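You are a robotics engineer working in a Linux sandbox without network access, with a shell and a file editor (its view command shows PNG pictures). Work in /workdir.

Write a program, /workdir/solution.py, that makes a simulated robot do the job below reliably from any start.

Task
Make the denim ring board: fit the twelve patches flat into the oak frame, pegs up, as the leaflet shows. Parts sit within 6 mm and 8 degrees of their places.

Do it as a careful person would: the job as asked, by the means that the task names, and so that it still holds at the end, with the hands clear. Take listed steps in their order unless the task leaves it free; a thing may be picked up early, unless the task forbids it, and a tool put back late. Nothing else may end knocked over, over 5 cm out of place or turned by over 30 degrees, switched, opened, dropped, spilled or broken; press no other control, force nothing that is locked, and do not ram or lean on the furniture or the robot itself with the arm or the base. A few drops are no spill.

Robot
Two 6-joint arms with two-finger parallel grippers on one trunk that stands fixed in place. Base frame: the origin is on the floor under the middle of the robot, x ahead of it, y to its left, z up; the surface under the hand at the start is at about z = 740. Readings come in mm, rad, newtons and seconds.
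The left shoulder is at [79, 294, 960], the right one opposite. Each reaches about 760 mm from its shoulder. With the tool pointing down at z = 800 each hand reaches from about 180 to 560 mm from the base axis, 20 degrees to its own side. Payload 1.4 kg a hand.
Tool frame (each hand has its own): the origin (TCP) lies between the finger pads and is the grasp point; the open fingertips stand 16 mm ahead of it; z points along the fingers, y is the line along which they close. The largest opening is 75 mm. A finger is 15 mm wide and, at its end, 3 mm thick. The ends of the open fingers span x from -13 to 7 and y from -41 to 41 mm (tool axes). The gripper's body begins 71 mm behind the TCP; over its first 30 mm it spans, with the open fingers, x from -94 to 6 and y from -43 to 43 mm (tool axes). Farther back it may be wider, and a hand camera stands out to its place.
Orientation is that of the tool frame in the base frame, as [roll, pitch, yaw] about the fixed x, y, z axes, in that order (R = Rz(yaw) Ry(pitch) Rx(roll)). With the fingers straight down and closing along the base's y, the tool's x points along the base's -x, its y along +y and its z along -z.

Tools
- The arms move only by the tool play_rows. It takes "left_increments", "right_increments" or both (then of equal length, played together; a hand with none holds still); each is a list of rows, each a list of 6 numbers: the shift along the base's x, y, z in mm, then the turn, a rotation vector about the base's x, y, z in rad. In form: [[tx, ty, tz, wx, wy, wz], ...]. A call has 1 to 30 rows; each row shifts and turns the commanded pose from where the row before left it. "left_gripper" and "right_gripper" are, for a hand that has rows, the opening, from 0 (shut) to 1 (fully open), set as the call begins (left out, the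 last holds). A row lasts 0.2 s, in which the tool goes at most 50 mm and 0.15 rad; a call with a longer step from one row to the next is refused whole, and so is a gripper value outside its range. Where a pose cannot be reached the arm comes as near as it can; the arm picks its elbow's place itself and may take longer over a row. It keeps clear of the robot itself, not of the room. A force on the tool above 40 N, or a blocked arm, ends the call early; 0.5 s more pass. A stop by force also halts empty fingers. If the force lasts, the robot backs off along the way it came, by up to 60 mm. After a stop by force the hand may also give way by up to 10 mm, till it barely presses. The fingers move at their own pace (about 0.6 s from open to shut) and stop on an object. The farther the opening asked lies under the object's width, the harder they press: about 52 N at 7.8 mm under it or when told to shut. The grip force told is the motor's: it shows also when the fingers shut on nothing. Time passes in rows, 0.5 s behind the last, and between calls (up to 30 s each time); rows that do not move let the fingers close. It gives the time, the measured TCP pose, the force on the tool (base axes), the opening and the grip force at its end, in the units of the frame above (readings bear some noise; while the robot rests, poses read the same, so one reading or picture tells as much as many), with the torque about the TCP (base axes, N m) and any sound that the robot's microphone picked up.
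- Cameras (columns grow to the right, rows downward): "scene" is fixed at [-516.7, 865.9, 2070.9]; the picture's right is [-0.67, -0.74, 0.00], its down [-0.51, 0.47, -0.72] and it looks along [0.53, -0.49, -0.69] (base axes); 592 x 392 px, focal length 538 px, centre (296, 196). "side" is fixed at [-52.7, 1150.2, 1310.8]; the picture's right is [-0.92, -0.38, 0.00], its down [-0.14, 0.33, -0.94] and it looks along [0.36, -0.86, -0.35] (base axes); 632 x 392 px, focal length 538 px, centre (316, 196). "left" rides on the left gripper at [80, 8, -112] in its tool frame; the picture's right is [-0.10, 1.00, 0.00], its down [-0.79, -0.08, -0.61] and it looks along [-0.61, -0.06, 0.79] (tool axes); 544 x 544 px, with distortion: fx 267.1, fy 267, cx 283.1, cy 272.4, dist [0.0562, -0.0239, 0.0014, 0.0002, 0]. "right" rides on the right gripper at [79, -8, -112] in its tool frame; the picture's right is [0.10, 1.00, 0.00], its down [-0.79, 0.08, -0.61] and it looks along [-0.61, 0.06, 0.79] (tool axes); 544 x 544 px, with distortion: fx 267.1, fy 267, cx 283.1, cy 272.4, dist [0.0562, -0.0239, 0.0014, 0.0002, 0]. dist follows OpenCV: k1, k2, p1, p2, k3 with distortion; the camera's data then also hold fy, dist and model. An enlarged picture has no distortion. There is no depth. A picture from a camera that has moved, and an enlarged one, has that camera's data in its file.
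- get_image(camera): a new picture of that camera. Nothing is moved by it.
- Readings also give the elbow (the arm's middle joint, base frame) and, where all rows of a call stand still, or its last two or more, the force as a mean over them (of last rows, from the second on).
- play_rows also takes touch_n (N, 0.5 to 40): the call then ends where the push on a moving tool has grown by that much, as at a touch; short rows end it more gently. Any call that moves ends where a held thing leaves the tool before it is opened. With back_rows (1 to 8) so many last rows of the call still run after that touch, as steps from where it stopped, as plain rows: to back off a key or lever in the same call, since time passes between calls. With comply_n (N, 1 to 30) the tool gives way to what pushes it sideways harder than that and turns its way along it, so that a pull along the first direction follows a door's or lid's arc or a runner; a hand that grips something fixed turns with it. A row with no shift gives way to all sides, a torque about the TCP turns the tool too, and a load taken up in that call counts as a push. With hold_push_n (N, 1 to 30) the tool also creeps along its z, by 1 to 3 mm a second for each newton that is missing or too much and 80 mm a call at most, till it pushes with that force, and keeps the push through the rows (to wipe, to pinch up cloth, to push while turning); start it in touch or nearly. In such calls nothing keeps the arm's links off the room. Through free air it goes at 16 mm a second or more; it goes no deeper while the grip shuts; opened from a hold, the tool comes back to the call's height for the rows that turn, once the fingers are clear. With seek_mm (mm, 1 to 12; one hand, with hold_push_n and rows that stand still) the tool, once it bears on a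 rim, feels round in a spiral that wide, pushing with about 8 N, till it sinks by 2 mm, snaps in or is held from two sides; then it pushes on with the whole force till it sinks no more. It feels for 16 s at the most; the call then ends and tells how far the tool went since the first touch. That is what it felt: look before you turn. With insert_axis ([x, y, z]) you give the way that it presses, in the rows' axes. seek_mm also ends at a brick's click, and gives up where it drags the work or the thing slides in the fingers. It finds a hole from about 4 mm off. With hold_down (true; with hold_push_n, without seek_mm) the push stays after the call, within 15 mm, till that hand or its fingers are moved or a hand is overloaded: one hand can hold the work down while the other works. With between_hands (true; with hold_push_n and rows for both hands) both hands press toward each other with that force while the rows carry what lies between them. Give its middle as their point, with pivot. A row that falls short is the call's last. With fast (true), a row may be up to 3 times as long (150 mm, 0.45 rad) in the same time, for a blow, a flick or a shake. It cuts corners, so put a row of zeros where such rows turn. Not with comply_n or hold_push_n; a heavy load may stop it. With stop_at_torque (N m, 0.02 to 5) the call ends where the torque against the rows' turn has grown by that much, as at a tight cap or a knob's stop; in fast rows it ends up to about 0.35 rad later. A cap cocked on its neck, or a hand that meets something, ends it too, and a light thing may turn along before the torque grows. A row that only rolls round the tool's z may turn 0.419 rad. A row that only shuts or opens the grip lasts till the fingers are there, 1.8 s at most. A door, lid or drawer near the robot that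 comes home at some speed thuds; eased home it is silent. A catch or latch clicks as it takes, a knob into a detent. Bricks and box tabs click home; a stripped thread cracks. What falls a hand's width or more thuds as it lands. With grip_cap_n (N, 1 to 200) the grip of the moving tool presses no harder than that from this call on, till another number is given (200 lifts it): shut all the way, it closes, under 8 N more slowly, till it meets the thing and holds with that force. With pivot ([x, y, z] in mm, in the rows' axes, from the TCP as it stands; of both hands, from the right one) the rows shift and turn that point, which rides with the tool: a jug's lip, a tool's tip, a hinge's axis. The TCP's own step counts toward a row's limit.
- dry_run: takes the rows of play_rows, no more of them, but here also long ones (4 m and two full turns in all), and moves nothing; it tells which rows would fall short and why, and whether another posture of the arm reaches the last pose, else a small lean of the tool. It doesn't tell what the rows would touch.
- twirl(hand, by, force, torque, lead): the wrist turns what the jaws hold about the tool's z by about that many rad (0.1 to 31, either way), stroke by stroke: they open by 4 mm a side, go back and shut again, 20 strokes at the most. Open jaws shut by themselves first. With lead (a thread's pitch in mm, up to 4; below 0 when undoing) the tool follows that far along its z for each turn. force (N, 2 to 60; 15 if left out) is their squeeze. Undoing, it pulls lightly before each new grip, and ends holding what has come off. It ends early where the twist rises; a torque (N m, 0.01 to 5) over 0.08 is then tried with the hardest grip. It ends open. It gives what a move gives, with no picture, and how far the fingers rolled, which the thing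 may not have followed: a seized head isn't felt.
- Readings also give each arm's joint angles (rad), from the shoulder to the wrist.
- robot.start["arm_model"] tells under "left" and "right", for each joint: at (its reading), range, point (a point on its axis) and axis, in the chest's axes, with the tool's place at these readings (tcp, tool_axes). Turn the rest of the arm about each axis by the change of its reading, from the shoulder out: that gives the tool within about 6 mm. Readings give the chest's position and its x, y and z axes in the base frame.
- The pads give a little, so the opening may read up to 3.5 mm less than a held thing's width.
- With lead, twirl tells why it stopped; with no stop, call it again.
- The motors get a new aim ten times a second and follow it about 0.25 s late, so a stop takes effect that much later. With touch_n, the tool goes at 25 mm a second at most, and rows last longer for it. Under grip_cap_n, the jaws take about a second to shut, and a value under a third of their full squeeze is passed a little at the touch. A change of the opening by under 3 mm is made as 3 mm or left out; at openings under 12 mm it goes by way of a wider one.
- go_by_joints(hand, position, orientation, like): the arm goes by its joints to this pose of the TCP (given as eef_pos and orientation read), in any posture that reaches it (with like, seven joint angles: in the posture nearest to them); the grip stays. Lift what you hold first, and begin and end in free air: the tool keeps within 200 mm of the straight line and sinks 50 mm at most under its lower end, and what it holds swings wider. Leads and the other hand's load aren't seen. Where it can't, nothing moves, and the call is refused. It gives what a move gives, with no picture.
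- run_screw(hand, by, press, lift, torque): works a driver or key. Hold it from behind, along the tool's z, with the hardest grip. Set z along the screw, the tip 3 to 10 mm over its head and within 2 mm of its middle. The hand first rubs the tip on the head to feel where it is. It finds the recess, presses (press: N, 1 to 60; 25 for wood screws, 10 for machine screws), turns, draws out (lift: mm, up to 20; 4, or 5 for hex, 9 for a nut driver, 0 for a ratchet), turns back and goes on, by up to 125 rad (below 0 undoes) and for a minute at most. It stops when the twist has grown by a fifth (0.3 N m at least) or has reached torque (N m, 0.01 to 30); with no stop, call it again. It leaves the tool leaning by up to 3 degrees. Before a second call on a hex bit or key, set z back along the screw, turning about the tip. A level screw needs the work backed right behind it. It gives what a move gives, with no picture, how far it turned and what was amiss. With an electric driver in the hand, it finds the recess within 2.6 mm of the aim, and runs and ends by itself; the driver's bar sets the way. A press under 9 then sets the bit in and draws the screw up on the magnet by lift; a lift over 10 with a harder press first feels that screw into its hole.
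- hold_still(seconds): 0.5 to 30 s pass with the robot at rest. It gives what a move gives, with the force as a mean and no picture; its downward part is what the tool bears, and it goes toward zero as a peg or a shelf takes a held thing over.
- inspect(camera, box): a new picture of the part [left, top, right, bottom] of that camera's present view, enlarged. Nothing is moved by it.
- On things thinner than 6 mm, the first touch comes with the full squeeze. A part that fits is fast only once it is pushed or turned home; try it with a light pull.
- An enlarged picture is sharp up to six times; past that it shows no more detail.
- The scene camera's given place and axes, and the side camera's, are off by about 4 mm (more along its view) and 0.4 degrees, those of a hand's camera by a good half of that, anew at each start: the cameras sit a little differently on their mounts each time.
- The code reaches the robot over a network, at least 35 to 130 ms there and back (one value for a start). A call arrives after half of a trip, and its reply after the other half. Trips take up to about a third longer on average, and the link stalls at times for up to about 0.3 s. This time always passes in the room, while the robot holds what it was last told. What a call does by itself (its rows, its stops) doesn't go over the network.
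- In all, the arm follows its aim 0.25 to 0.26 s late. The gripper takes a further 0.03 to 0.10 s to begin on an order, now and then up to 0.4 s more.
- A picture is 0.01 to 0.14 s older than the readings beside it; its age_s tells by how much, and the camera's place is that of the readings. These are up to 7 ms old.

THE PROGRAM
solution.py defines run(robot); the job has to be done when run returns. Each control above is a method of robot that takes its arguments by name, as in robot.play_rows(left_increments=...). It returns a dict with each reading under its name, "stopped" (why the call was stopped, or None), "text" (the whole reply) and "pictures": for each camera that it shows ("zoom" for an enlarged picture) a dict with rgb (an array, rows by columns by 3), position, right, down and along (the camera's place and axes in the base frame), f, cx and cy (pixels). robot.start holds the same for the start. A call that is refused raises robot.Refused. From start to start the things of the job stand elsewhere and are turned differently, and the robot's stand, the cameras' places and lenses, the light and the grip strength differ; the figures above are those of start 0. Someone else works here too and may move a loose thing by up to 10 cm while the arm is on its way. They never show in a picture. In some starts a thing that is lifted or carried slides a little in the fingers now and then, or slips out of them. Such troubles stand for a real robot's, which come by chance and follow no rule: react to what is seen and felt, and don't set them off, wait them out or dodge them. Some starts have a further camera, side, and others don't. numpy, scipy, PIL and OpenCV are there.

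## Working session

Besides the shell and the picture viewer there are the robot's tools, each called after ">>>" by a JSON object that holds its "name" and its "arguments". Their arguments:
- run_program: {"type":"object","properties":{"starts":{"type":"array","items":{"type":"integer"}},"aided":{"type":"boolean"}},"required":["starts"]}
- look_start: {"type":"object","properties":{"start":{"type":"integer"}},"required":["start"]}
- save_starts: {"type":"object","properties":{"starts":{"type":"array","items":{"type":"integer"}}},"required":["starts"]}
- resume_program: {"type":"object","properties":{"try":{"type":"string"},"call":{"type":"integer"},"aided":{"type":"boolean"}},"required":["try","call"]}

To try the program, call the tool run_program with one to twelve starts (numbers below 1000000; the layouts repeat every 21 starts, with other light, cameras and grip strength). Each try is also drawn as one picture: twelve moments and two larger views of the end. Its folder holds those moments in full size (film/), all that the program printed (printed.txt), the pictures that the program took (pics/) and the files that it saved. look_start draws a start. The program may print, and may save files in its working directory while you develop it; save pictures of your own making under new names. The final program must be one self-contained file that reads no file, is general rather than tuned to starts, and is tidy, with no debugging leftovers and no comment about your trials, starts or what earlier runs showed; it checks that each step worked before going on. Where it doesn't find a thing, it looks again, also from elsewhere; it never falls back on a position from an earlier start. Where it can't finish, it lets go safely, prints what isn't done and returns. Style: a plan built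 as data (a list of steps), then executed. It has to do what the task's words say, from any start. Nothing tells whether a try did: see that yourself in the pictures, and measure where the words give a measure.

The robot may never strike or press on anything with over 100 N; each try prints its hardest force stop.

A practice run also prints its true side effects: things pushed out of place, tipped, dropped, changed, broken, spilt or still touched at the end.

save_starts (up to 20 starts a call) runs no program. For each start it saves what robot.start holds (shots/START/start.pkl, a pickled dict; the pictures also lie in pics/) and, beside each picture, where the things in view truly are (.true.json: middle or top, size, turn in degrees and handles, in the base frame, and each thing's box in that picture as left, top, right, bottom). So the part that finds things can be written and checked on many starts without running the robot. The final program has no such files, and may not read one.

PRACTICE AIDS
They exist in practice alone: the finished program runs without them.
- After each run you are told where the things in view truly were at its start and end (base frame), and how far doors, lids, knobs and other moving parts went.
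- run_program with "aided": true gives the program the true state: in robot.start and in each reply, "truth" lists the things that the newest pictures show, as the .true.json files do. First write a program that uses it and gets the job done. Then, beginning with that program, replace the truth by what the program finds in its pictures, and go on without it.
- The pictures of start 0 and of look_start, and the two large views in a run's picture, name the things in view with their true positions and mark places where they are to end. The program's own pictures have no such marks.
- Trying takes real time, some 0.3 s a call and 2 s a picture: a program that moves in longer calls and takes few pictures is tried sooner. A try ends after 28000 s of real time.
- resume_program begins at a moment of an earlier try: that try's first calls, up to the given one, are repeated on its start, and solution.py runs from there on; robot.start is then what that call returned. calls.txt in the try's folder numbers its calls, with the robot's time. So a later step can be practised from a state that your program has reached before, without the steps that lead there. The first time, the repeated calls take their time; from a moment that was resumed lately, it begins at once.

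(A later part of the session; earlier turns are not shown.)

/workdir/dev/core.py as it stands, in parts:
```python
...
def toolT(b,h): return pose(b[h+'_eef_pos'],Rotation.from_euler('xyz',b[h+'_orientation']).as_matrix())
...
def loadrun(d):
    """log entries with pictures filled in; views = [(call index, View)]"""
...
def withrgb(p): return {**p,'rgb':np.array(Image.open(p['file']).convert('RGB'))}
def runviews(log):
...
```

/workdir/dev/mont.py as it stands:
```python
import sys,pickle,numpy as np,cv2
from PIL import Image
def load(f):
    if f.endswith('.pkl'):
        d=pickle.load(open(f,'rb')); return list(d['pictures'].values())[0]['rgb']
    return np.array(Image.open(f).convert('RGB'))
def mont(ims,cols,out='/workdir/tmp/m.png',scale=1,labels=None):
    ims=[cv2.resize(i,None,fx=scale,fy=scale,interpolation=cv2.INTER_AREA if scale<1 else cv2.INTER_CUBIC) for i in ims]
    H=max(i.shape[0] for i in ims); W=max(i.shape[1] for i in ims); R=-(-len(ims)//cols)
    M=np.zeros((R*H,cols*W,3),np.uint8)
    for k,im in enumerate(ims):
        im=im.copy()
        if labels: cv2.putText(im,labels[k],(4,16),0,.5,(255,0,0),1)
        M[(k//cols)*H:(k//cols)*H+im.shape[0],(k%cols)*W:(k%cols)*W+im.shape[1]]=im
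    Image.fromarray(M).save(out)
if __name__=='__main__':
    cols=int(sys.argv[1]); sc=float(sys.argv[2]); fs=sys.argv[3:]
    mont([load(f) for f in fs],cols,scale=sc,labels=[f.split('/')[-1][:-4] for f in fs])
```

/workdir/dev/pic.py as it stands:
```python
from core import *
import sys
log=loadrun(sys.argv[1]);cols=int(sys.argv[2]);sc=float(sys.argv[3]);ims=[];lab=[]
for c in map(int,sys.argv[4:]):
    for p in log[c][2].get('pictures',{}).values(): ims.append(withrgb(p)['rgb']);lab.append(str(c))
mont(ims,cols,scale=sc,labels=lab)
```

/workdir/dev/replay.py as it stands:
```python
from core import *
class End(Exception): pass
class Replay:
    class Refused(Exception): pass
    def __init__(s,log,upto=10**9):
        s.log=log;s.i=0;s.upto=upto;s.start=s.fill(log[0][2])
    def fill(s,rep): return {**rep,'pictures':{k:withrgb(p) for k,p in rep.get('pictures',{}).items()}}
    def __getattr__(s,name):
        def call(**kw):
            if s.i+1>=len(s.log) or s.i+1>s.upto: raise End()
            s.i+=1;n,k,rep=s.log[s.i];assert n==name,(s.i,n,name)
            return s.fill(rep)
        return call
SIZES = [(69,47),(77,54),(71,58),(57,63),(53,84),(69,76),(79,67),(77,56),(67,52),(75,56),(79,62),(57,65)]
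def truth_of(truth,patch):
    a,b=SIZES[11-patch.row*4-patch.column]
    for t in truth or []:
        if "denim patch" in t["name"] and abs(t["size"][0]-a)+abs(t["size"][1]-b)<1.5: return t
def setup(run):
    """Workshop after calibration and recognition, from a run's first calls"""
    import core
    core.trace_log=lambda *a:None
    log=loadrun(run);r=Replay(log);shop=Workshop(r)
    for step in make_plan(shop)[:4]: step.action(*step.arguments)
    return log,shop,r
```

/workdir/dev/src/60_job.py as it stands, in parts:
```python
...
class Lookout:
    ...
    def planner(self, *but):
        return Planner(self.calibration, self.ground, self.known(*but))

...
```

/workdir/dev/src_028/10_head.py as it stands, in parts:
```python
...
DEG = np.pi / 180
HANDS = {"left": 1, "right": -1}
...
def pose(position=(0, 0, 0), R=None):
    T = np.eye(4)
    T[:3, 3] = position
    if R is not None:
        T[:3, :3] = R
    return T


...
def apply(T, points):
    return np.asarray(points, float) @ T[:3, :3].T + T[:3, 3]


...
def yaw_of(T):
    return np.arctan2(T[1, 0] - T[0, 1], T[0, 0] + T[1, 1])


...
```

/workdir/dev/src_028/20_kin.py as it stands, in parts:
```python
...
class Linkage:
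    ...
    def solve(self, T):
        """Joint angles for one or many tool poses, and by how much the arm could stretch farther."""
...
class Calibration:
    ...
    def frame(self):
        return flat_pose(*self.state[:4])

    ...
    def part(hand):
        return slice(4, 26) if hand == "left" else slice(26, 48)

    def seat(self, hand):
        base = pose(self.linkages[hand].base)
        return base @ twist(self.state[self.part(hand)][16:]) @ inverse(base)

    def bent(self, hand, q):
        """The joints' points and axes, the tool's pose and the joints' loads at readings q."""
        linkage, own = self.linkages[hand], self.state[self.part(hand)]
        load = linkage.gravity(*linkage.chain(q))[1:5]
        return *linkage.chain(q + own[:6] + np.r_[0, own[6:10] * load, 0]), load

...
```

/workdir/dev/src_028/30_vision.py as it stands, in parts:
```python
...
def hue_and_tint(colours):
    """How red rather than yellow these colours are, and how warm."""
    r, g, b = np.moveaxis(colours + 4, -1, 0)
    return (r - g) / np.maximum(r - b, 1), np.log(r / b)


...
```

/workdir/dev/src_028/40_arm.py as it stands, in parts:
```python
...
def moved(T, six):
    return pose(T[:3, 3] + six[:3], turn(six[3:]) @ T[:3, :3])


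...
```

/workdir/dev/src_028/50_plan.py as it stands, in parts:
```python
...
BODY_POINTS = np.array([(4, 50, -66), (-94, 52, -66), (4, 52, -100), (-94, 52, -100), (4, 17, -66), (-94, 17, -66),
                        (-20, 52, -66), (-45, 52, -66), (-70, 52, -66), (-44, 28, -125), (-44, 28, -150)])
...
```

```bash
cd /workdir/dev; awk '$1>=108 && $1<=180 || $1>=500' ../runs/029_start114/trace.txt | grep -v -E " (sight|seat|way) " | cut -c1-190
```

```text
116 carry pale #3 cost 7.2 right hd -10 tilt 43 from [661.4 -500.6 739.9 -20.0 0.0] to [360.0 180.0]
121 at peg [-0.5 0.3 0.2] lag 3 F[-3.9 2.2 -0.3]
128 TAKEN [360. 180.]
133 TAKEN [280. 300.]
135 SHORT  row 8 (row 8: the arm would meet the robot's body; short by 9.0 mm and 0.035 rad)
136 SHORT  row 1 (row 1: the arm would meet the robot's body; short by 23.0 mm and 0.087 rad)
138 SHORT  row 1 (row 1: the arm would meet the robot's body; short by 23.0 mm and 0.087 rad)
139 SHORT  row 1 (row 1: the arm would meet the robot's body; short by 24.0 mm and 0.087 rad)
141 SHORT  row 1 (row 1: the arm would meet the robot's body; short by 24.0 mm and 0.087 rad)
142 SHORT  row 1 (row 1: the arm would meet the robot's body; short by 24.0 mm and 0.087 rad)
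142 trouble pale patch 4 of row 1 the arm was stopped on its way
147 TAKEN [360. 180.]
152 TAKEN [280. 300.]
154 SHORT  row 6 (row 6: the arm would meet the robot's body; short by 21.0 mm and 0.087 rad)
155 SHORT  row 1 (row 1: the arm would meet the robot's body; short by 24.0 mm and 0.087 rad)
157 SHORT  row 1 (row 1: the arm would meet the robot's body; short by 24.0 mm and 0.087 rad)
158 SHORT  row 1 (row 1: the arm would meet the robot's body; short by 24.0 mm and 0.087 rad)
160 SHORT  row 1 (row 1: the arm would meet the robot's body; short by 23.0 mm and 0.087 rad)
161 SHORT  row 1 (row 1: the arm would meet the robot's body; short by 24.0 mm and 0.087 rad)
168 found #3 [286.8 172.1 739.7 2.8 0.9] TRUE[287.0 169.0 740.0 3.0 0.0]
168 carry pale #3 cost 3.0 left hd 65 tilt 25 from [286.8 172.1 739.9 2.8 0.0] to frame
173 at peg [-0.7 0.5 0.2] lag 2 F[-0.1 0.7 1.3]
500 fit share 0.39 n 7
501 fit share 0.33 n 6
506 fit share 0.00 n 0
507 fit share 0.00 n 0
508 fit share 0.00 n 0
509 fit share 0.00 n 0
514 fit share 0.00 n 0
515 fit share 0.00 n 0
516 fit share 0.00 n 0
517 fit share 0.00 n 0
518 STOP stopped in row 7 (right hand): the arm was blocked (forearm on something outside); the commanded pose is now the measured one
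519 SHORT  row 1 (row 1: joint 4 at its end (1 is at the shoulder); short by 33.0 mm and 0.105 rad)
520 SHORT  row 1 (row 1: joint 4 at its end (1 is at the shoulder); short by 34.0 mm and 0.087 rad)
521 SHORT  row 1 (row 1: joint 4 at its end (1 is at the shoulder); short by 33.0 mm and 0.087 rad)
522 SHORT  row 1 (row 1: joint 4 at its end (1 is at the shoulder); short by 33.0 mm and 0.087 rad)
523 SHORT  row 1 (row 1: joint 4 at its end (1 is at the shoulder); short by 35.0 mm and 0.105 rad)
524 SHORT  row 1 (row 1: joint 4 at its end (1 is at the shoulder); short by 34.0 mm and 0.105 rad)
525 SHORT  row 1 (row 1: joint 4 at its end (1 is at the shoulder); short by 29.0 mm and 0.105 rad)
526 SHORT  row 1 (row 1: joint 4 at its end (1 is at the shoulder); short by 30.0 mm and 0.105 rad)
527 SHORT  row 1 (row 1: joint 4 at its end (1 is at the shoulder); short by 34.0 mm and 0.087 rad)
528 SHORT  row 1 (row 1: joint 4 at its end (1 is at the shoulder); short by 34.0 mm and 0.087 rad)
529 SHORT  row 1 (row 1: joint 4 at its end (1 is at the shoulder); short by 33.0 mm and 0.105 rad)
530 SHORT  row 1 (row 1: joint 4 at its end (1 is at the shoulder); short by 33.0 mm and 0.105 rad)
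531 SHORT  row 1 (row 1: joint 4 at its end (1 is at the shoulder); short by 33.0 mm and 0.105 rad)
532 SHORT  row 1 (row 1: joint 4 at its end (1 is at the shoulder); short by 33.0 mm and 0.105 rad)
533 SHORT  row 1 (row 1: joint 4 at its end (1 is at the shoulder); short by 35.0 mm and 0.087 rad)
534 SHORT  row 1 (row 1: joint 4 at its end (1 is at the shoulder); short by 35.0 mm and 0.087 rad)
535 SHORT  row 1 (row 1: joint 4 at its end (1 is at the shoulder); short by 24.0 mm and 0.105 rad)
536 SHORT  row 1 (row 1: joint 4 at its end (1 is at the shoulder); short by 24.0 mm and 0.105 rad)
542 fit share 0.42 n 9
543 fit share 0.64 n 30
544 fit share 0.74 n 36
544 found #8 [512.2 342.8 757.7 -115.9 22.8] TRUE[648.0 350.0 740.0 171.0 0.0]
544 carry cream #8 cost 3.2 left hd -40 tilt 40 from [512.2 342.8 757.7 -115.9 22.8] to frame
547 fit share 0.69 n 41
551 at peg [0.0 0.7 -0.5] lag 4 F[-2.8 -0.4 0.5]
556 fit share 0.66 n 35
556 held CHANGE [-0.4 -1.1 2.0 5.6 -4.4 -0.7]
560 fit share 0.67 n 35
564 fit share 0.66 n 35
568 fit share 0.68 n 36
572 fit share 0.68 n 36
576 fit share 0.68 n 36
580 fit share 0.68 n 36
584 fit share 0.68 n 36
588 fit share 0.66 n 35
592 fit share 0.68 n 36
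594 trouble cream patch 1 of row 3 the patch keeps catching on an edge
598 fit share 0.68 n 36
615 carry cream #8 cost 0.1 right hd -0 tilt 15 from [361.7 -223.3 739.9 -130.0 0.0] to frame
617 SHORT  row 1 (row 1: joint 4 at its end (1 is at the shoulder); short by 33.0 mm and 0.105 rad)
618 SHORT  row 1 (row 1: joint 4 at its end (1 is at the shoulder); short by 33.0 mm and 0.105 rad)
618 trouble cream patch 1 of row 3 the arm was stopped on its way
619 carry cream #8 cost 0.9 right hd -40 tilt 15 from [361.7 -223.3 739.9 -130.0 0.0] to frame
620 SHORT  row 1 (row 1: joint 4 at its end (1 is at the shoulder); short by 33.0 mm and 0.07 rad)
621 SHORT  row 1 (row 1: joint 4 at its end (1 is at the shoulder); short by 33.0 mm and 0.07 rad)
621 trouble cream patch 1 of row 3 the arm was stopped on its way
622 carry cream #8 cost 1.0 right hd 40 tilt 20 from [361.7 -223.3 739.9 -130.0 0.0] to frame
623 SHORT  row 1 (row 1: joint 4 at its end (1 is at the shoulder); short by 22.0 mm and 0.122 rad)
624 SHORT  row 1 (row 1: joint 4 at its end (1 is at the shoulder); short by 23.0 mm and 0.122 rad)
624 trouble cream patch 1 of row 3 the arm was stopped on its way
625 carry cream #8 cost 2.5 right hd -70 tilt 20 from [361.7 -223.3 739.9 -130.0 0.0] to frame
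626 SHORT  row 1 (row 1: joint 4 at its end (1 is at the shoulder); short by 33.0 mm and 0.105 rad)
627 SHORT  row 1 (row 1: joint 4 at its end (1 is at the shoulder); short by 33.0 mm and 0.105 rad)
627 trouble cream patch 1 of row 3 the arm was stopped on its way
628 carry cream #8 cost 2.6 left hd -90 tilt 35 from [361.7 -223.3 739.9 -130.0 0.0] to frame
629 SHORT  row 1 (row 1: joint 4 at its end (1 is at the shoulder); short by 24.0 mm and 0.105 rad)
630 SHORT  row 1 (row 1: joint 4 at its end (1 is at the shoulder); short by 24.0 mm and 0.105 rad)
633 fit share 0.52 n 35
635 SHORT  row 1 (row 1: joint 4 at its end (1 is at the shoulder); short by 33.0 mm and 0.105 rad)
636 SHORT  row 1 (row 1: joint 4 at its end (1 is at the shoulder); short by 32.0 mm and 0.105 rad)
637 SHORT  row 1 (row 1: joint 4 at its end (1 is at the shoulder); short by 20.0 mm and 0.122 rad)
638 SHORT  row 1 (row 1: joint 4 at its end (1 is at the shoulder); short by 20.0 mm and 0.122 rad)
639 SHORT  row 1 (row 1: joint 4 at its end (1 is at the shoulder); short by 34.0 mm and 0.035 rad)
640 SHORT  row 1 (row 1: joint 4 at its end (1 is at the shoulder); short by 35.0 mm and 0.035 rad)
641 SHORT  row 1 (row 1: joint 4 at its end (1 is at the shoulder); short by 28.0 mm and 0.105 rad)
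642 SHORT  row 1 (row 1: joint 4 at its end (1 is at the shoulder); short by 27.0 mm and 0.105 rad)
643 SHORT  row 1 (row 1: joint 4 at its end (1 is at the shoulder); short by 30.0 mm and 0.105 rad)
644 SHORT  row 1 (row 1: joint 4 at its end (1 is at the shoulder); short by 30.0 mm and 0.105 rad)
645 SHORT  row 1 (row 1: joint 4 at its end (1 is at the shoulder); short by 32.0 mm and 0.087 rad)
646 SHORT  row 1 (row 1: joint 4 at its end (1 is at the shoulder); short by 32.0 mm and 0.087 rad)
647 SHORT  row 1 (row 1: joint 4 at its end (1 is at the shoulder); short by 34.0 mm and 0.105 rad)
648 SHORT  row 1 (row 1: joint 4 at its end (1 is at the shoulder); short by 34.0 mm and 0.105 rad)
649 SHORT  row 1 (row 1: joint 4 at its end (1 is at the shoulder); short by 33.0 mm and 0.087 rad)
650 SHORT  row 1 (row 1: joint 4 at its end (1 is at the shoulder); short by 34.0 mm and 0.087 rad)
651 SHORT  row 1 (row 1: joint 4 at its end (1 is at the shoulder); short by 31.0 mm and 0.105 rad)
652 SHORT  row 1 (row 1: joint 4 at its end (1 is at the shoulder); short by 32.0 mm and 0.105 rad)
653 SHORT  row 1 (row 1: joint 4 at its end (1 is at the shoulder); short by 34.0 mm and 0.087 rad)
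654 SHORT  row 1 (row 1: joint 4 at its end (1 is at the shoulder); short by 34.0 mm and 0.087 rad)
655 SHORT  row 1 (row 1: joint 4 at its end (1 is at the shoulder); short by 33.0 mm and 0.105 rad)
656 SHORT  row 1 (row 1: joint 4 at its end (1 is at the shoulder); short by 33.0 mm and 0.105 rad)
657 SHORT  row 1 (row 1: joint 4 at its end (1 is at the shoulder); short by 32.0 mm and 0.087 rad)
658 SHORT  row 1 (row 1: joint 4 at its end (1 is at the shoulder); short by 31.0 mm and 0.087 rad)
659 SHORT  row 1 (row 1: joint 4 at its end (1 is at the shoulder); short by 33.0 mm and 0.105 rad)
660 SHORT  row 1 (row 1: joint 4 at its end (1 is at the shoulder); short by 34.0 mm and 0.105 rad)
661 SHORT  row 1 (row 1: joint 4 at its end (1 is at the shoulder); short by 33.0 mm and 0.087 rad)
662 SHORT  row 1 (row 1: joint 4 at its end (1 is at the shoulder); short by 33.0 mm and 0.087 rad)
663 SHORT  row 1 (row 1: joint 4 at its end (1 is at the shoulder); short by 34.0 mm and 0.087 rad)
664 SHORT  row 1 (row 1: joint 4 at its end (1 is at the shoulder); short by 34.0 mm and 0.087 rad)
665 SHORT  row 1 (row 1: joint 4 at its end (1 is at the shoulder); short by 24.0 mm and 0.105 rad)
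666 SHORT  row 1 (row 1: joint 4 at its end (1 is at the shoulder); short by 25.0 mm and 0.105 rad)
678 found #8 [651.2 353.3 740.1 171.5 0.2] TRUE[648.0 350.0 740.0 171.0 0.0]
678 carry cream #8 cost 3.7 left hd 25 tilt 30 from [651.2 353.3 739.9 171.5 0.0] to [280.0 20.0]
683 at peg [-0.3 -1.0 0.9] lag 6 F[-12.7 -0.6 2.1]
695 carry cream #8 cost 2.8 right hd 70 tilt 20 from [279.6 19.9 739.9 36.4 0.0] to frame
697 SHORT  row 1 (row 1: joint 4 at its end (1 is at the shoulder); short by 28.0 mm and 0.122 rad)
698 SHORT  row 1 (row 1: joint 4 at its end (1 is at the shoulder); short by 28.0 mm and 0.122 rad)
698 trouble cream patch 1 of row 3 the arm was stopped on its way
699 carry cream #8 cost 4.6 right hd 140 tilt 15 from [279.6 19.9 739.9 36.4 0.0] to frame
700 SHORT  row 1 (row 1: joint 4 at its end (1 is at the shoulder); short by 19.0 mm and 0.122 rad)
701 SHORT  row 1 (row 1: joint 4 at its end (1 is at the shoulder); short by 18.0 mm and 0.122 rad)
701 trouble cream patch 1 of row 3 the arm was stopped on its way
702 carry cream #8 cost 4.8 right hd 40 tilt 5 from [279.6 19.9 739.9 36.4 0.0] to frame
703 SHORT  row 1 (row 1: joint 4 at its end (1 is at the shoulder); short by 33.0 mm and 0.105 rad)
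704 SHORT  row 1 (row 1: joint 4 at its end (1 is at the shoulder); short by 34.0 mm and 0.105 rad)
704 trouble cream patch 1 of row 3 the arm was stopped on its way
705 carry cream #8 cost 1.0 left hd -55 tilt 15 from [279.6 19.9 739.9 36.4 0.0] to [280.0 20.0]
706 SHORT  row 1 (row 1: joint 4 at its end (1 is at the shoulder); short by 24.0 mm and 0.105 rad)
707 SHORT  row 1 (row 1: joint 4 at its end (1 is at the shoulder); short by 25.0 mm and 0.105 rad)
714 at peg [-0.6 0.6 -0.6] lag 4 F[-0.5 1.2 0.6]
725 carry cream #8 cost 0.7 left hd -55 tilt 15 from [279.8 19.0 739.9 6.4 0.0] to [280.0 20.0]
731 at peg [-0.8 0.9 -0.4] lag 4 F[-1.0 1.9 0.2]
741 carry cream #8 cost 4.5 right hd 130 tilt 15 from [279.2 21.1 739.9 -14.0 0.0] to frame
743 SHORT  row 1 (row 1: joint 4 at its end (1 is at the shoulder); short by 20.0 mm and 0.122 rad)
744 SHORT  row 1 (row 1: joint 4 at its end (1 is at the shoulder); short by 19.0 mm and 0.122 rad)
744 trouble cream patch 1 of row 3 the arm was stopped on its way
747 SHORT  row 1 (row 1: joint 4 at its end (1 is at the shoulder); short by 24.0 mm and 0.105 rad)
748 SHORT  row 1 (row 1: joint 4 at its end (1 is at the shoulder); short by 24.0 mm and 0.105 rad)
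```

```bash
cd /workdir/dev; grep -E "^(48[0-9]|49[0-9]) " ../runs/029_start114/trace.txt | cut -c1-170; python3 - <<'EOF'
from core import *
log=loadrun('029_start114')
for i in list(range(122,134))+list(range(478,521)):
    n,k,r=log[i]
    h='left' if 'left_increments' in k else 'right'
    print(i,n,k.get('camera',''),k.get('box',''),(h,np.round(r[h+'_eef_pos']),np.round(r[h+'_joint angles'],2),np.round(r[h+'_elbow'])) if n=='play_rows' else '')
EOF
python3 pic.py 029_start114 4 0.75 128 133 168 167
```

```text
490 fit share 0.51 n 16
491 fit share 0.47 n 17
492 fit share 0.60 n 30
493 fit share 0.44 n 31
498 fit share 0.37 n 7
499 fit share 0.34 n 6
122 play_rows   ('right', array([ 648., -502.,  762.]), array([-0.35,  1.19,  0.  ,  0.95,  0.32,  1.47, -0.09]), array([ 309., -391., 1058.]))
123 play_rows   ('right', array([ 644., -501.,  815.]), array([-0.35,  1.1 ,  0.  ,  0.9 ,  0.47,  1.47, -0.09]), array([ 300., -388., 1079.]))
124 play_rows   ('right', array([378., 117., 827.]), array([1.04, 0.8 , 0.  , 1.42, 0.44, 2.12, 0.73]), array([ 166., -120., 1145.]))
125 play_rows   ('right', array([362., 162., 829.]), array([1.11, 0.93, 0.  , 1.16, 0.59, 2.15, 0.78]), array([ 163.,  -93., 1118.]))
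126 play_rows   ('right', array([361., 163., 829.]), array([1.11, 0.93, 0.  , 1.16, 0.59, 2.15, 0.78]), array([ 162.,  -93., 1118.]))
127 inspect right [212, 123, 388, 299] 
128 get_image right  
129 play_rows   ('right', array([361., 163., 829.]), array([1.11, 0.92, 0.  , 1.16, 0.59, 2.15, 0.78]), array([ 162.,  -93., 1119.]))
130 play_rows   ('right', array([285., 277., 827.]), array([1.21, 1.07, 0.  , 0.93, 0.45, 1.61, 0.06]), array([ 150.,  -65., 1087.]))
131 play_rows   ('right', array([285., 277., 827.]), array([1.21, 1.07, 0.  , 0.93, 0.45, 1.61, 0.06]), array([ 150.,  -65., 1087.]))
132 inspect right [212, 125, 385, 298] 
133 get_image right  
478 play_rows   ('right', array([ 395., -425.,  907.]), array([-0.35,  0.71,  0.  ,  1.2 ,  1.41,  1.6 ,  0.02]), array([ 241., -365., 1160.]))
479 play_rows   ('right', array([ 395., -425.,  907.]), array([-0.35,  0.71,  0.  ,  1.2 ,  1.41,  1.6 ,  0.02]), array([ 241., -365., 1160.]))
480 get_image right  
481 inspect right [123, 0, 395, 272] 
482 play_rows   ('right', array([ 402., -420.,  905.]), array([-0.22,  0.72,  0.  ,  1.21,  1.42,  1.68, -0.62]), array([ 249., -342., 1159.]))
483 play_rows   ('right', array([ 402., -420.,  905.]), array([-0.22,  0.72,  0.  ,  1.21,  1.42,  1.68, -0.62]), array([ 249., -342., 1159.]))
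484 get_image right  
485 inspect right [159, 0, 431, 272] 
486 play_rows   ('right', array([ 399., -434.,  902.]), array([-0.48,  0.73,  0.  ,  1.2 ,  1.43,  1.51,  0.66]), array([ 234., -390., 1157.]))
487 play_rows   ('right', array([ 398., -434.,  902.]), array([-0.48,  0.73,  0.  ,  1.2 ,  1.43,  1.51,  0.66]), array([ 234., -390., 1157.]))
488 get_image right  
489 inspect right [171, 0, 443, 272] 
490 inspect right [411, 162, 541, 292] 
491 inspect right [403, 157, 544, 298] 
492 inspect right [400, 158, 538, 296] 
493 inspect right [403, 166, 540, 303] 
494 play_rows   ('right', array([ 450., -337.,  904.]), array([-0.09,  0.76,  0.  ,  1.09,  1.37,  1.59,  0.02]), array([ 261., -318., 1151.]))
495 play_rows   ('right', array([ 450., -337.,  904.]), array([-0.09,  0.76,  0.  ,  1.09,  1.37,  1.59,  0.02]), array([ 261., -318., 1151.]))
496 get_image right  
497 inspect right [154, 0, 426, 272] 
498 inspect right [175, 240, 285, 350] 
499 inspect right [184, 244, 294, 354] 
500 inspect right [183, 240, 293, 350] 
501 inspect right [183, 246, 293, 356] 
502 play_rows   ('right', array([ 437., -532.,  902.]), array([-0.54,  0.9 ,  0.  ,  0.82,  1.38,  1.6 ,  0.02]), array([ 255., -417., 1123.]))
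503 play_rows   ('right', array([ 437., -532.,  903.]), array([-0.54,  0.9 ,  0.  ,  0.82,  1.38,  1.6 ,  0.02]), array([ 255., -418., 1123.]))
504 get_image right  
505 inspect right [119, 0, 391, 272] 
506 inspect right [112, 84, 226, 198] 
507 inspect right [15, 17, 177, 179] 
508 inspect right [32, 24, 181, 173] 
509 inspect right [39, 41, 168, 170] 
510 play_rows   ('right', array([ 289., -340.,  903.]), array([-0.16,  0.34,  0.  ,  1.83,  1.26,  1.6 ,  0.01]), array([ 166., -317., 1209.]))
511 play_rows   ('right', array([ 289., -340.,  903.]), array([-0.16,  0.34,  0.  ,  1.83,  1.26,  1.6 ,  0.01]), array([ 166., -317., 1209.]))
512 get_image right  
513 inspect right [148, 8, 420, 280] 
514 inspect right [104, 0, 302, 198] 
515 inspect right [58, 0, 307, 249] 
516 inspect right [92, 0, 306, 214] 
517 inspect right [93, 0, 326, 233] 
518 play_rows   ('right', array([ 257., -488.,  942.]), array([-0.75,  0.57,  0.  ,  1.4 ,  1.6 ,  1.6 ,  0.03]), array([ 179., -411., 1182.]))
519 play_rows   ('right', array([ 262., -492.,  937.]), array([-0.75,  0.57,  0.  ,  1.4 ,  1.56,  1.6 ,  0.03]), array([ 179., -410., 1182.]))
520 play_rows   ('right', array([ 262., -492.,  937.]), array([-0.75,  0.57,  0.  ,  1.4 ,  1.56,  1.6 ,  0.03]), array([ 179., -410., 1182.]))
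```

View /workdir/tmp/m.png

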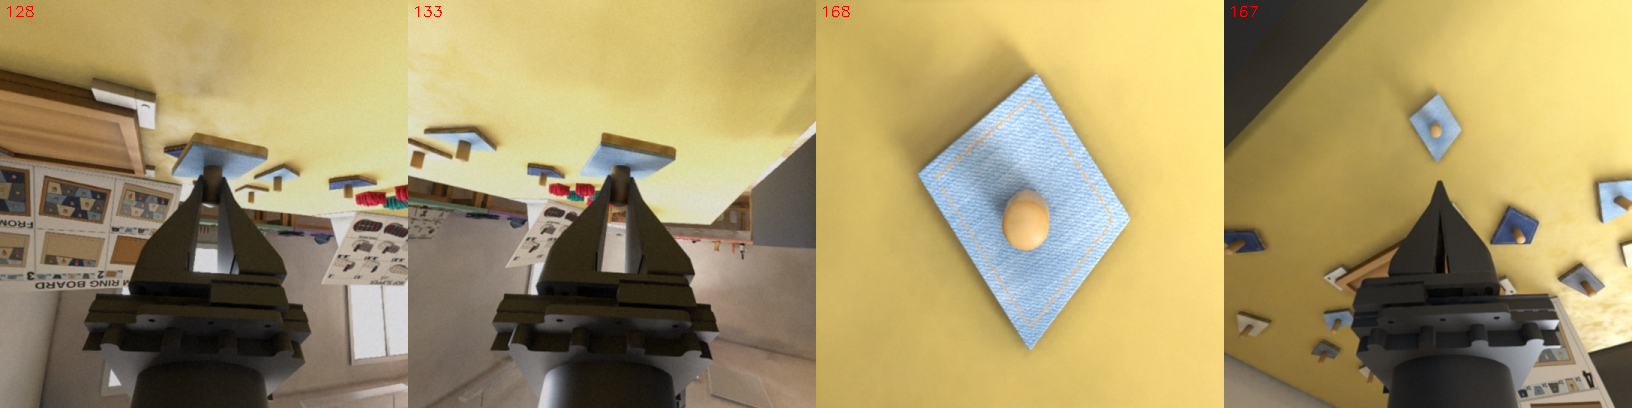

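```bash
cd /workdir/dev; grep -E "carry|fit " ../runs/029_start114/trace.txt | awk '$1<490' | cut -c1-170; python3 - <<'EOF'
from replay import *
log,shop,r=setup('029_start114')
truth=log[0][2]['truth']
for p in shop.patches:
    t=truth_of(truth,p); print(p.name,p.pose[:2,3].round(),round(yaw_of(p.pose)/DEG),t and (t['centre'][:2],t['yaw']))
print(log[518][2]['text']); print(log[519][2]['text'])
print(log[0][2]['arm_model']['right']['range'])
for h in HANDS: print(h,shop.calibration.state[shop.calibration.part(h)][:10]/DEG)
EOF
python3 pic.py 029_start114 4 0.75 476 477 480 512
```

```text
82 carry grey #0 cost 1.9 right hd 60 tilt 35 from [324.1 249.7 739.9 -60.0 0.0] to frame
116 carry pale #3 cost 7.2 right hd -10 tilt 43 from [661.4 -500.6 739.9 -20.0 0.0] to [360.0 180.0]
168 carry pale #3 cost 3.0 left hd 65 tilt 25 from [286.8 172.1 739.9 2.8 0.0] to frame
200 carry dark #2 cost 1.7 left hd 30 tilt 35 from [507.8 477.8 739.9 -30.0 0.0] to frame
229 carry cream #1 cost 7.8 right hd -5 tilt 49 from [725.9 -334.1 739.9 170.0 0.0] to [600.0 -260.0]
249 carry cream #1 cost 1.5 right hd -25 tilt 30 from [599.4 -260.2 739.9 -145.0 0.0] to frame
289 carry pale #4 cost 4.8 right hd 115 tilt 20 from [511.3 -242.0 739.9 75.0 0.0] to frame
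324 carry grey #7 cost 4.1 left hd -20 tilt 35 from [677.2 248.9 739.9 115.0 0.0] to [600.0 260.0]
342 carry grey #7 cost 1.0 left hd -45 tilt 20 from [599.2 260.9 739.9 -165.0 0.0] to frame
371 carry dark #5 cost 2.5 left hd 30 tilt 15 from [494.2 193.8 739.9 135.0 0.0] to [280.0 60.0]
387 carry dark #5 cost 1.0 right hd 105 tilt 25 from [279.5 59.9 739.9 10.2 0.0] to frame
422 carry cream #6 cost 1.0 right hd -35 tilt 30 from [411.9 -432.6 739.9 -160.0 0.0] to frame
474 carry cream #8 cost 2.2 right hd 70 tilt 20 from [407.7 -422.1 739.9 20.0 0.0] to frame
477 fit share 0.00 n 0
grey patch 1 of row 1 [324. 250.] -60 ([315.0, 248.0], -62.0)
pale patch 4 of row 1 [ 661. -501.] -20 ([657.0, -503.0], -22.0)
dark patch 3 of row 1 [508. 478.] -30 ([501.0, 468.0], -28.0)
cream patch 2 of row 1 [ 726. -334.] 170 ([717.0, -341.0], 168.0)
pale patch 1 of row 2 [ 511. -242.] 75 ([501.0, -248.0], 72.0)
grey patch 4 of row 2 [677. 249.] 115 ([671.0, 250.0], 115.0)
dark patch 2 of row 2 [496. 192.] 135 ([491.0, 191.0], 135.0)
cream patch 3 of row 2 [ 412. -433.] -160 ([406.0, -436.0], -159.0)
cream patch 1 of row 3 [651. 355.] 170 ([648.0, 350.0], 171.0)
dark patch 4 of row 3 [ 257. -217.] -120 ([250.0, -224.0], -122.0)
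pale patch 3 of row 3 [525. 341.] 170 ([520.0, 337.0], 166.0)
grey patch 2 of row 3 [ 586. -366.] -70 ([579.0, -370.0], -70.0)
t: 666.5
left_eef_pos: [264.7, 425.9, 998.6]
left_orientation: [-3.129, 0.025, -2.676]
left_contact_force: [-0.9, 0.8, 0.9]
left_ft_torque: [-0.01, 0.02, -0.02]
left_grip_width: 38.5
left_gripper_force: 0.0
left_joint angles: [-0.548, 0.026, 0.0, 1.721, 1.372, 1.557, -0.08]
left_elbow: [82.8, 314.0, 1223.9]
right_eef_pos: [257.1, -488.0, 941.6]
right_orientation: [-3.101, -0.424, 2.365]
right_contact_force: [5.4, -3.0, 0.5]
right_ft_torque: [0.09, 0.0, -0.03]
right_grip_width: 0.0
right_gripper_force: 41.8
right_joint angles: [-0.747, 0.569, 0.0, 1.401, 1.595, 1.6, 0.026]
right_elbow: [179.2, -411.0, 1182.1]
right joints allow a turn about the tool's z of: [0.0, 0.0]
the right forearm leant on something, up to 34 N
chest position: [0.0, -0.1, 960.0]
chest axes: [[1.0, -0.0002, 0.0], [0.0002, 1.0, 0.0], [0.0, 0.0, 1.0]]
hardest press of base, trunk or arm so far: 31 N
stops so far: 1
stopped in row 7 (right hand): the arm was blocked (forearm on something outside); the commanded pose is now the measured one
t: 667.4
left_eef_pos: [264.0, 426.9, 998.5]
left_orientation: [-3.129, 0.023, -2.672]
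left_contact_force: [0.5, 0.3, 0.2]
left_ft_torque: [0.01, 0.0, -0.01]
left_grip_width: 38.5
left_gripper_force: 0.0
left_joint angles: [-0.552, 0.026, 0.0, 1.721, 1.372, 1.557, -0.08]
left_elbow: [82.8, 314.0, 1223.9]
right_eef_pos: [262.4, -491.9, 937.2]
right_orientation: [-3.103, -0.391, 2.367]
right_contact_force: [3.5, -3.6, 0.8]
right_ft_torque: [0.07, 0.06, -0.02]
right_grip_width: 0.0
right_gripper_force: 42.3
right_joint angles: [-0.747, 0.569, 0.0, 1.401, 1.564, 1.599, 0.026]
right_elbow: [179.0, -410.2, 1181.9]
right hand out of reach, approached as far as the arm can: row 1 (row 1: joint 4 at its end (1 is at the shoulder); short by 33.0 mm and 0.105 rad)
right joints allow a turn about the tool's z of: [0.0, 0.0]
chest position: [0.0, 0.0, 960.0]
chest axes: [[1.0, 0.0, 0.0], [0.0, 1.0, 0.0], [0.0, 0.0, 1.0]]
hardest press of base, trunk or arm so far: 31 N
stops so far: 1
[[-2.58309, 3.01942], [-1.53589, 2.05949], [0.0, 0.0], [0.03491, 3.05433], [-1.53589, 1.53589], [0.03491, 3.10669], [-2.05949, 2.05949]]
left [-0.03  0.08  0.28  0.7   0.99 -2.59  0.02  0.04  0.12  0.15]
right [ 0.11 -0.07  0.1  -4.75 -0.97 -2.06  0.05  0.01  0.11  0.07]
```

View /workdir/runs/029_start114/film.png

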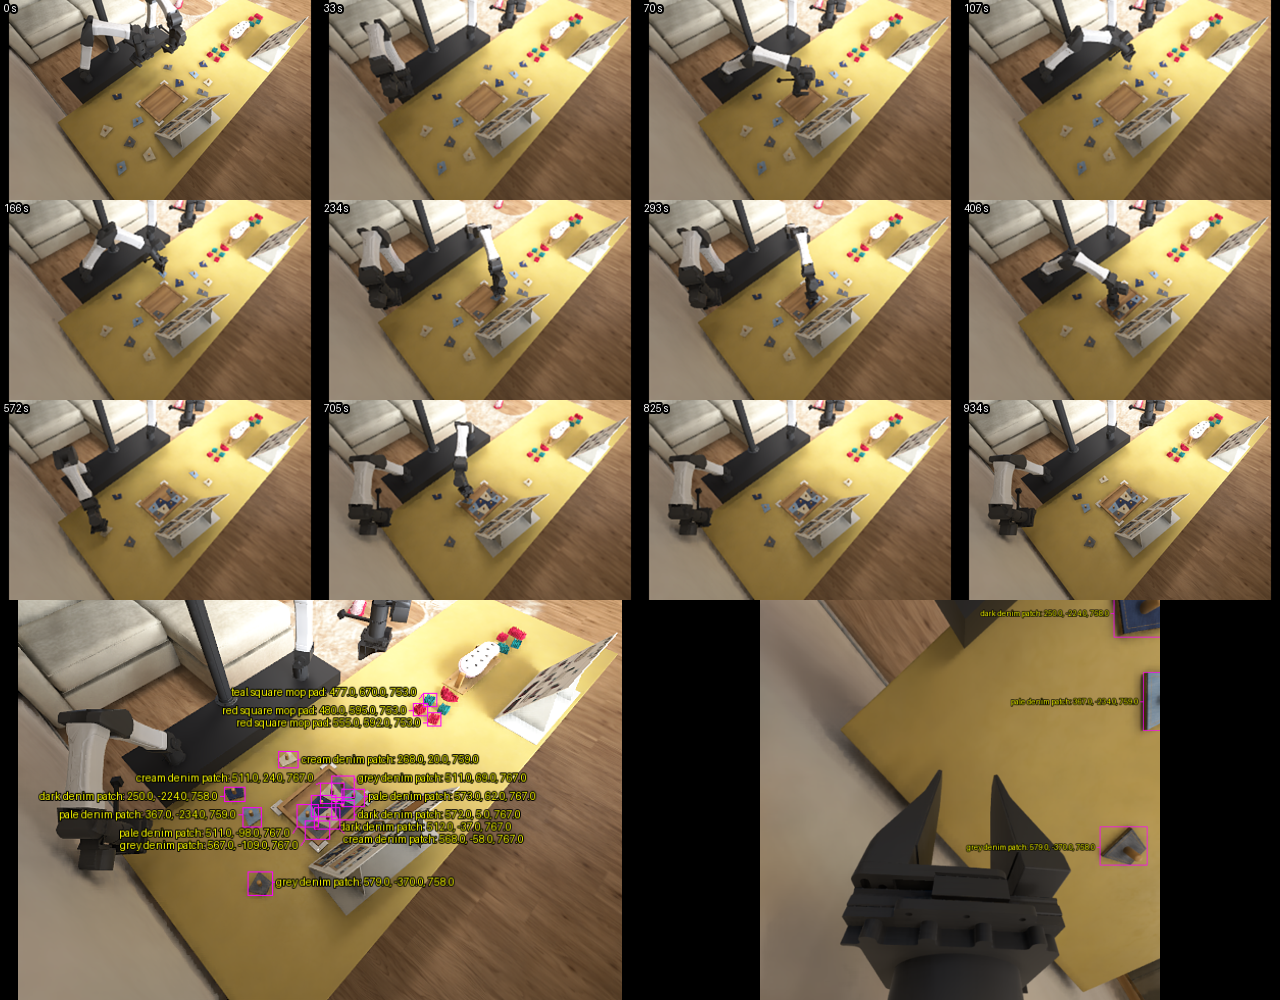

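```bash
cd /workdir/dev; python3 - <<'EOF'
from core import *
log=loadrun('029_start112')
for i,(n,k,r) in enumerate(log):
    if i>66: print(i,n,k.get('camera',''),(np.round(r['left_eef_pos']),np.round(r['left_joint angles'],2)) if n=='play_rows' else '') if n!='play_rows' or i%3==0 else None
EOF
python3 pic.py 029_start112 4 0.75 73 76 79 82; cp ../tmp/m.png ../tmp/m1.png; python3 pic.py 029_start114 4 0.75 480 504 512 31
```

```text
69 play_rows  (array([421., -34., 961.]), array([0.75, 0.71, 0.  , 0.94, 1.1 , 1.58, 0.01]))
70 get_image left 
72 play_rows  (array([519.,  20., 901.]), array([ 0.44,  0.98,  0.  ,  0.72,  1.16,  1.  , -1.1 ]))
73 get_image left 
75 play_rows  (array([434., -47., 875.]), array([ 0.75,  0.61,  0.  ,  1.53,  0.4 ,  1.57, -0.  ]))
76 get_image left 
78 play_rows  (array([ 386., -125.,  914.]), array([0.99, 1.  , 0.  , 0.63, 1.22, 2.01, 0.95]))
79 get_image left 
81 play_rows  (array([465., -79., 873.]), array([0.75, 0.99, 0.  , 0.81, 0.91, 1.57, 0.01]))
82 get_image left 
84 play_rows  (array([397., -73., 954.]), array([0.85, 0.83, 0.  , 0.76, 1.22, 1.73, 0.42]))
85 get_image left 
87 play_rows  (array([480., -20., 926.]), array([ 0.62,  0.94,  0.  ,  0.67,  1.19,  1.33, -0.61]))
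88 get_image left 
90 play_rows  (array([413., -80., 876.]), array([0.87, 0.67, 0.  , 1.41, 0.51, 1.83, 0.39]))
91 get_image left 
93 play_rows  (array([ 456., -100.,  880.]), array([0.82, 1.05, 0.  , 0.66, 1.  , 1.75, 0.37]))
94 get_image left 
96 play_rows  (array([454., -11., 957.]), array([ 0.65,  0.82,  0.  ,  0.76,  1.22,  1.41, -0.42]))
97 get_image left 
99 play_rows  (array([462., -26., 875.]), array([ 0.63,  0.67,  0.  ,  1.41,  0.51,  1.32, -0.4 ]))
100 get_image left 
102 play_rows  (array([412., -88., 928.]), array([0.86, 0.88, 0.  , 0.77, 1.12, 1.78, 0.5 ]))
103 get_image left 
105 play_rows  (array([483., -66., 876.]), array([ 0.69,  1.06,  0.  ,  0.66,  1.02,  1.4 , -0.37]))
106 get_image left 
108 play_rows  (array([ 270.,  428., 1000.]), array([-0.53,  0.07,  0.  ,  1.68,  1.4 ,  1.58, -0.09]))
```

View /workdir/tmp/m1.png

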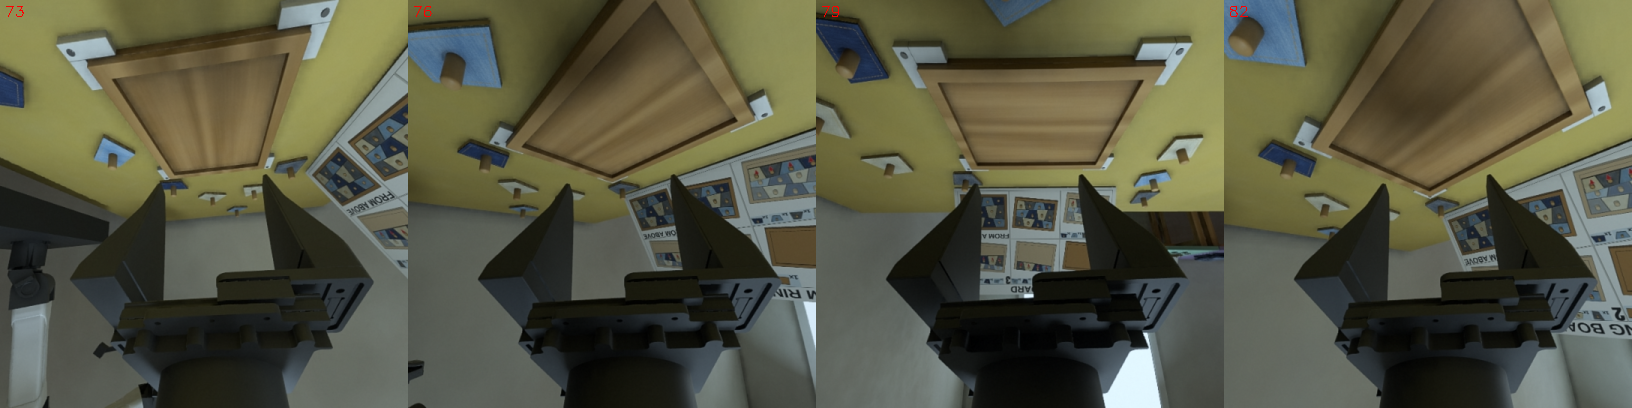

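View /workdir/tmp/m.png

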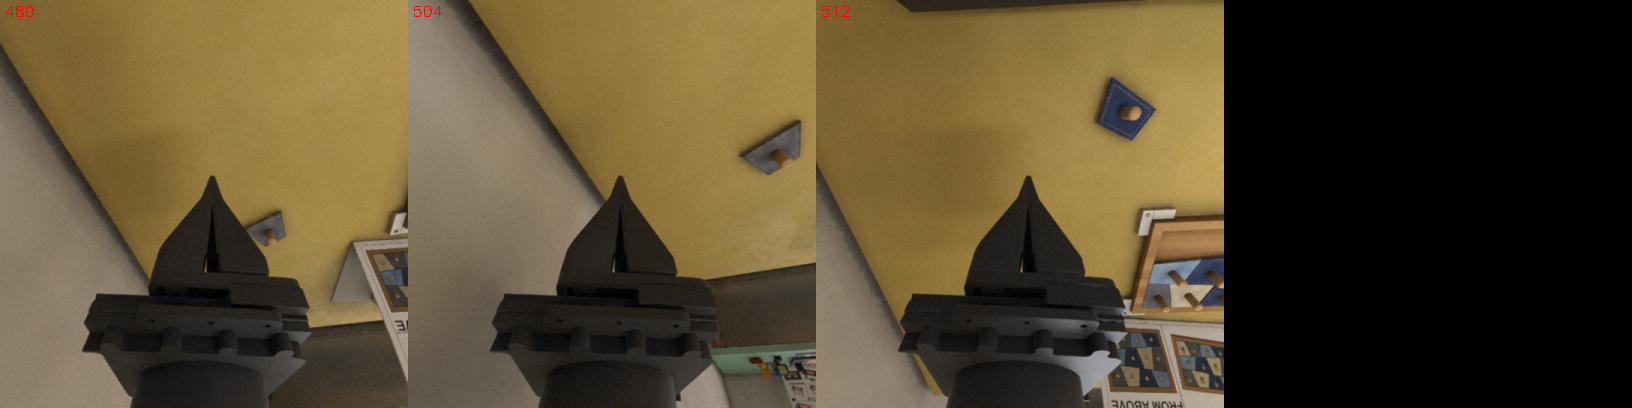

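```bash
cd /workdir/dev; cat > t49.py <<'EOF'
from replay import *
import sys
ims=[]
for run in sys.argv[1:]:
    log,shop,r=setup(run)
    g=shop.ground;ys=g.places[...,1];xs=g.places[...,0]
    sel=(g.bare>0)&(xs>250)&(xs<600)
    print(run,'frame',shop.calibration.frame[:2,3].round(),'right edge',np.median([ys[:,c][g.bare[:,c]>0].min() for c in range(65,150)]))
    H=shop.planner().heights
    im=np.dstack([g.bare*120,np.clip(H,0,255),np.clip(H*4,0,255)]).astype('uint8')
    ims.append(np.ascontiguousarray(im.transpose(1,0,2)[::-1,::-1]))
    if run=='029_start114':
        L=shop.calibration.linkages['right']
        for i in (502,518):
            T=toolT(log[i][2],'right');q=L.solve(T)[0]
            pts,ax,tool,_=shop.calibration.bent('right',q);S=shop.calibration.seat('right')
            print(apply(S,pts).round());print(apply(S@tool,np.r_[BODY_POINTS,BODY_POINTS*(1,-1,1)])[:,1].min())
        c=toolT(log[511][2],'right')
        for row in log[518][1]['right_increments']: c=moved(c,np.array(row));print(c[:3,3].round(),L.solve(c)[0])
mont(ims,3,scale=1.1,labels=sys.argv[1:])
EOF
python3 t49.py 029_start114 029_start111 029_start109 029_start122 029_start108 029_start116
python3 - <<'EOF'
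from replay import *
log=loadrun('029_start112')
for v in runviews(log)[:30:2]: print(v.call,v.hand,round(v.table_hue,2),round(v.table_tint,2))
im=withrgb(log[79][2]['pictures']['left'])['rgb'].astype(float)
for n,(x,y) in dict(table=(100,150),table2=(480,120),oak=(270,140),oak2=(270,100)).items(): c=im[y-3:y+4,x-3:x+4].mean((0,1));print(n,c,np.round(hue_and_tint(c),2))
EOF
```

```text
029_start114 frame [517. -17.] right edge -632.0
[[  49. -299.  964.]
 [  66. -310.  964.]
 [ 244. -417. 1127.]
 [ 460. -546. 1145.]
 [ 467. -550. 1072.]
 [ 467. -550. 1072.]]
-626.3066293846906
[[  49. -299.  964.]
 [  64. -313.  964.]
 [ 168. -411. 1186.]
 [ 351. -579. 1144.]
 [ 333. -562. 1075.]
 [ 333. -562. 1075.]]
-617.4814935475301
[ 287. -371.  903.] [-0.28  0.35  1.81  1.26  1.6  -0.01]
[ 286. -401.  904.] [-0.39  0.37  1.77  1.27  1.61 -0.02]
[ 284. -432.  904.] [-0.5   0.41  1.72  1.28  1.61 -0.03]
[ 282. -463.  904.] [-0.61  0.46  1.64  1.3   1.61 -0.03]
[ 281. -494.  905.] [-0.7   0.52  1.54  1.33  1.61 -0.02]
[ 279. -524.  905.] [-0.78  0.59  1.43  1.36  1.6   0.  ]
[ 278. -555.  906.] [-0.86  0.67  1.29  1.41  1.6   0.03]
029_start111 frame [512.  78.] right edge -536.0
029_start109 frame [ 512. -119.] right edge -732.0
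029_start122 frame [557.  26.] right edge -588.0
029_start108 frame [514. -63.] right edge -676.0
029_start116 frame [506.  34.] right edge -580.0
5 left 0.24 0.7
11 left 0.24 0.53
17 left 0.31 0.52
23 left 0.27 0.53
30 right 0.25 0.68
36 right 0.26 0.75
42 right 0.25 0.74
48 right 0.23 0.66
54 right 0.22 0.65
60 right 0.22 0.65
66 right 0.22 0.64
73 left 0.32 0.52
79 left 0.31 0.48
85 left 0.31 0.49
91 left 0.32 0.5
table [120.12 118.12  66.37] [0.04 0.57]
table2 [152.29 153.06  94.69] [-0.01  0.46]
oak [132.78 117.9   82.65] [0.3  0.46]
oak2 [107.49  94.41  65.82] [0.31 0.47]
```

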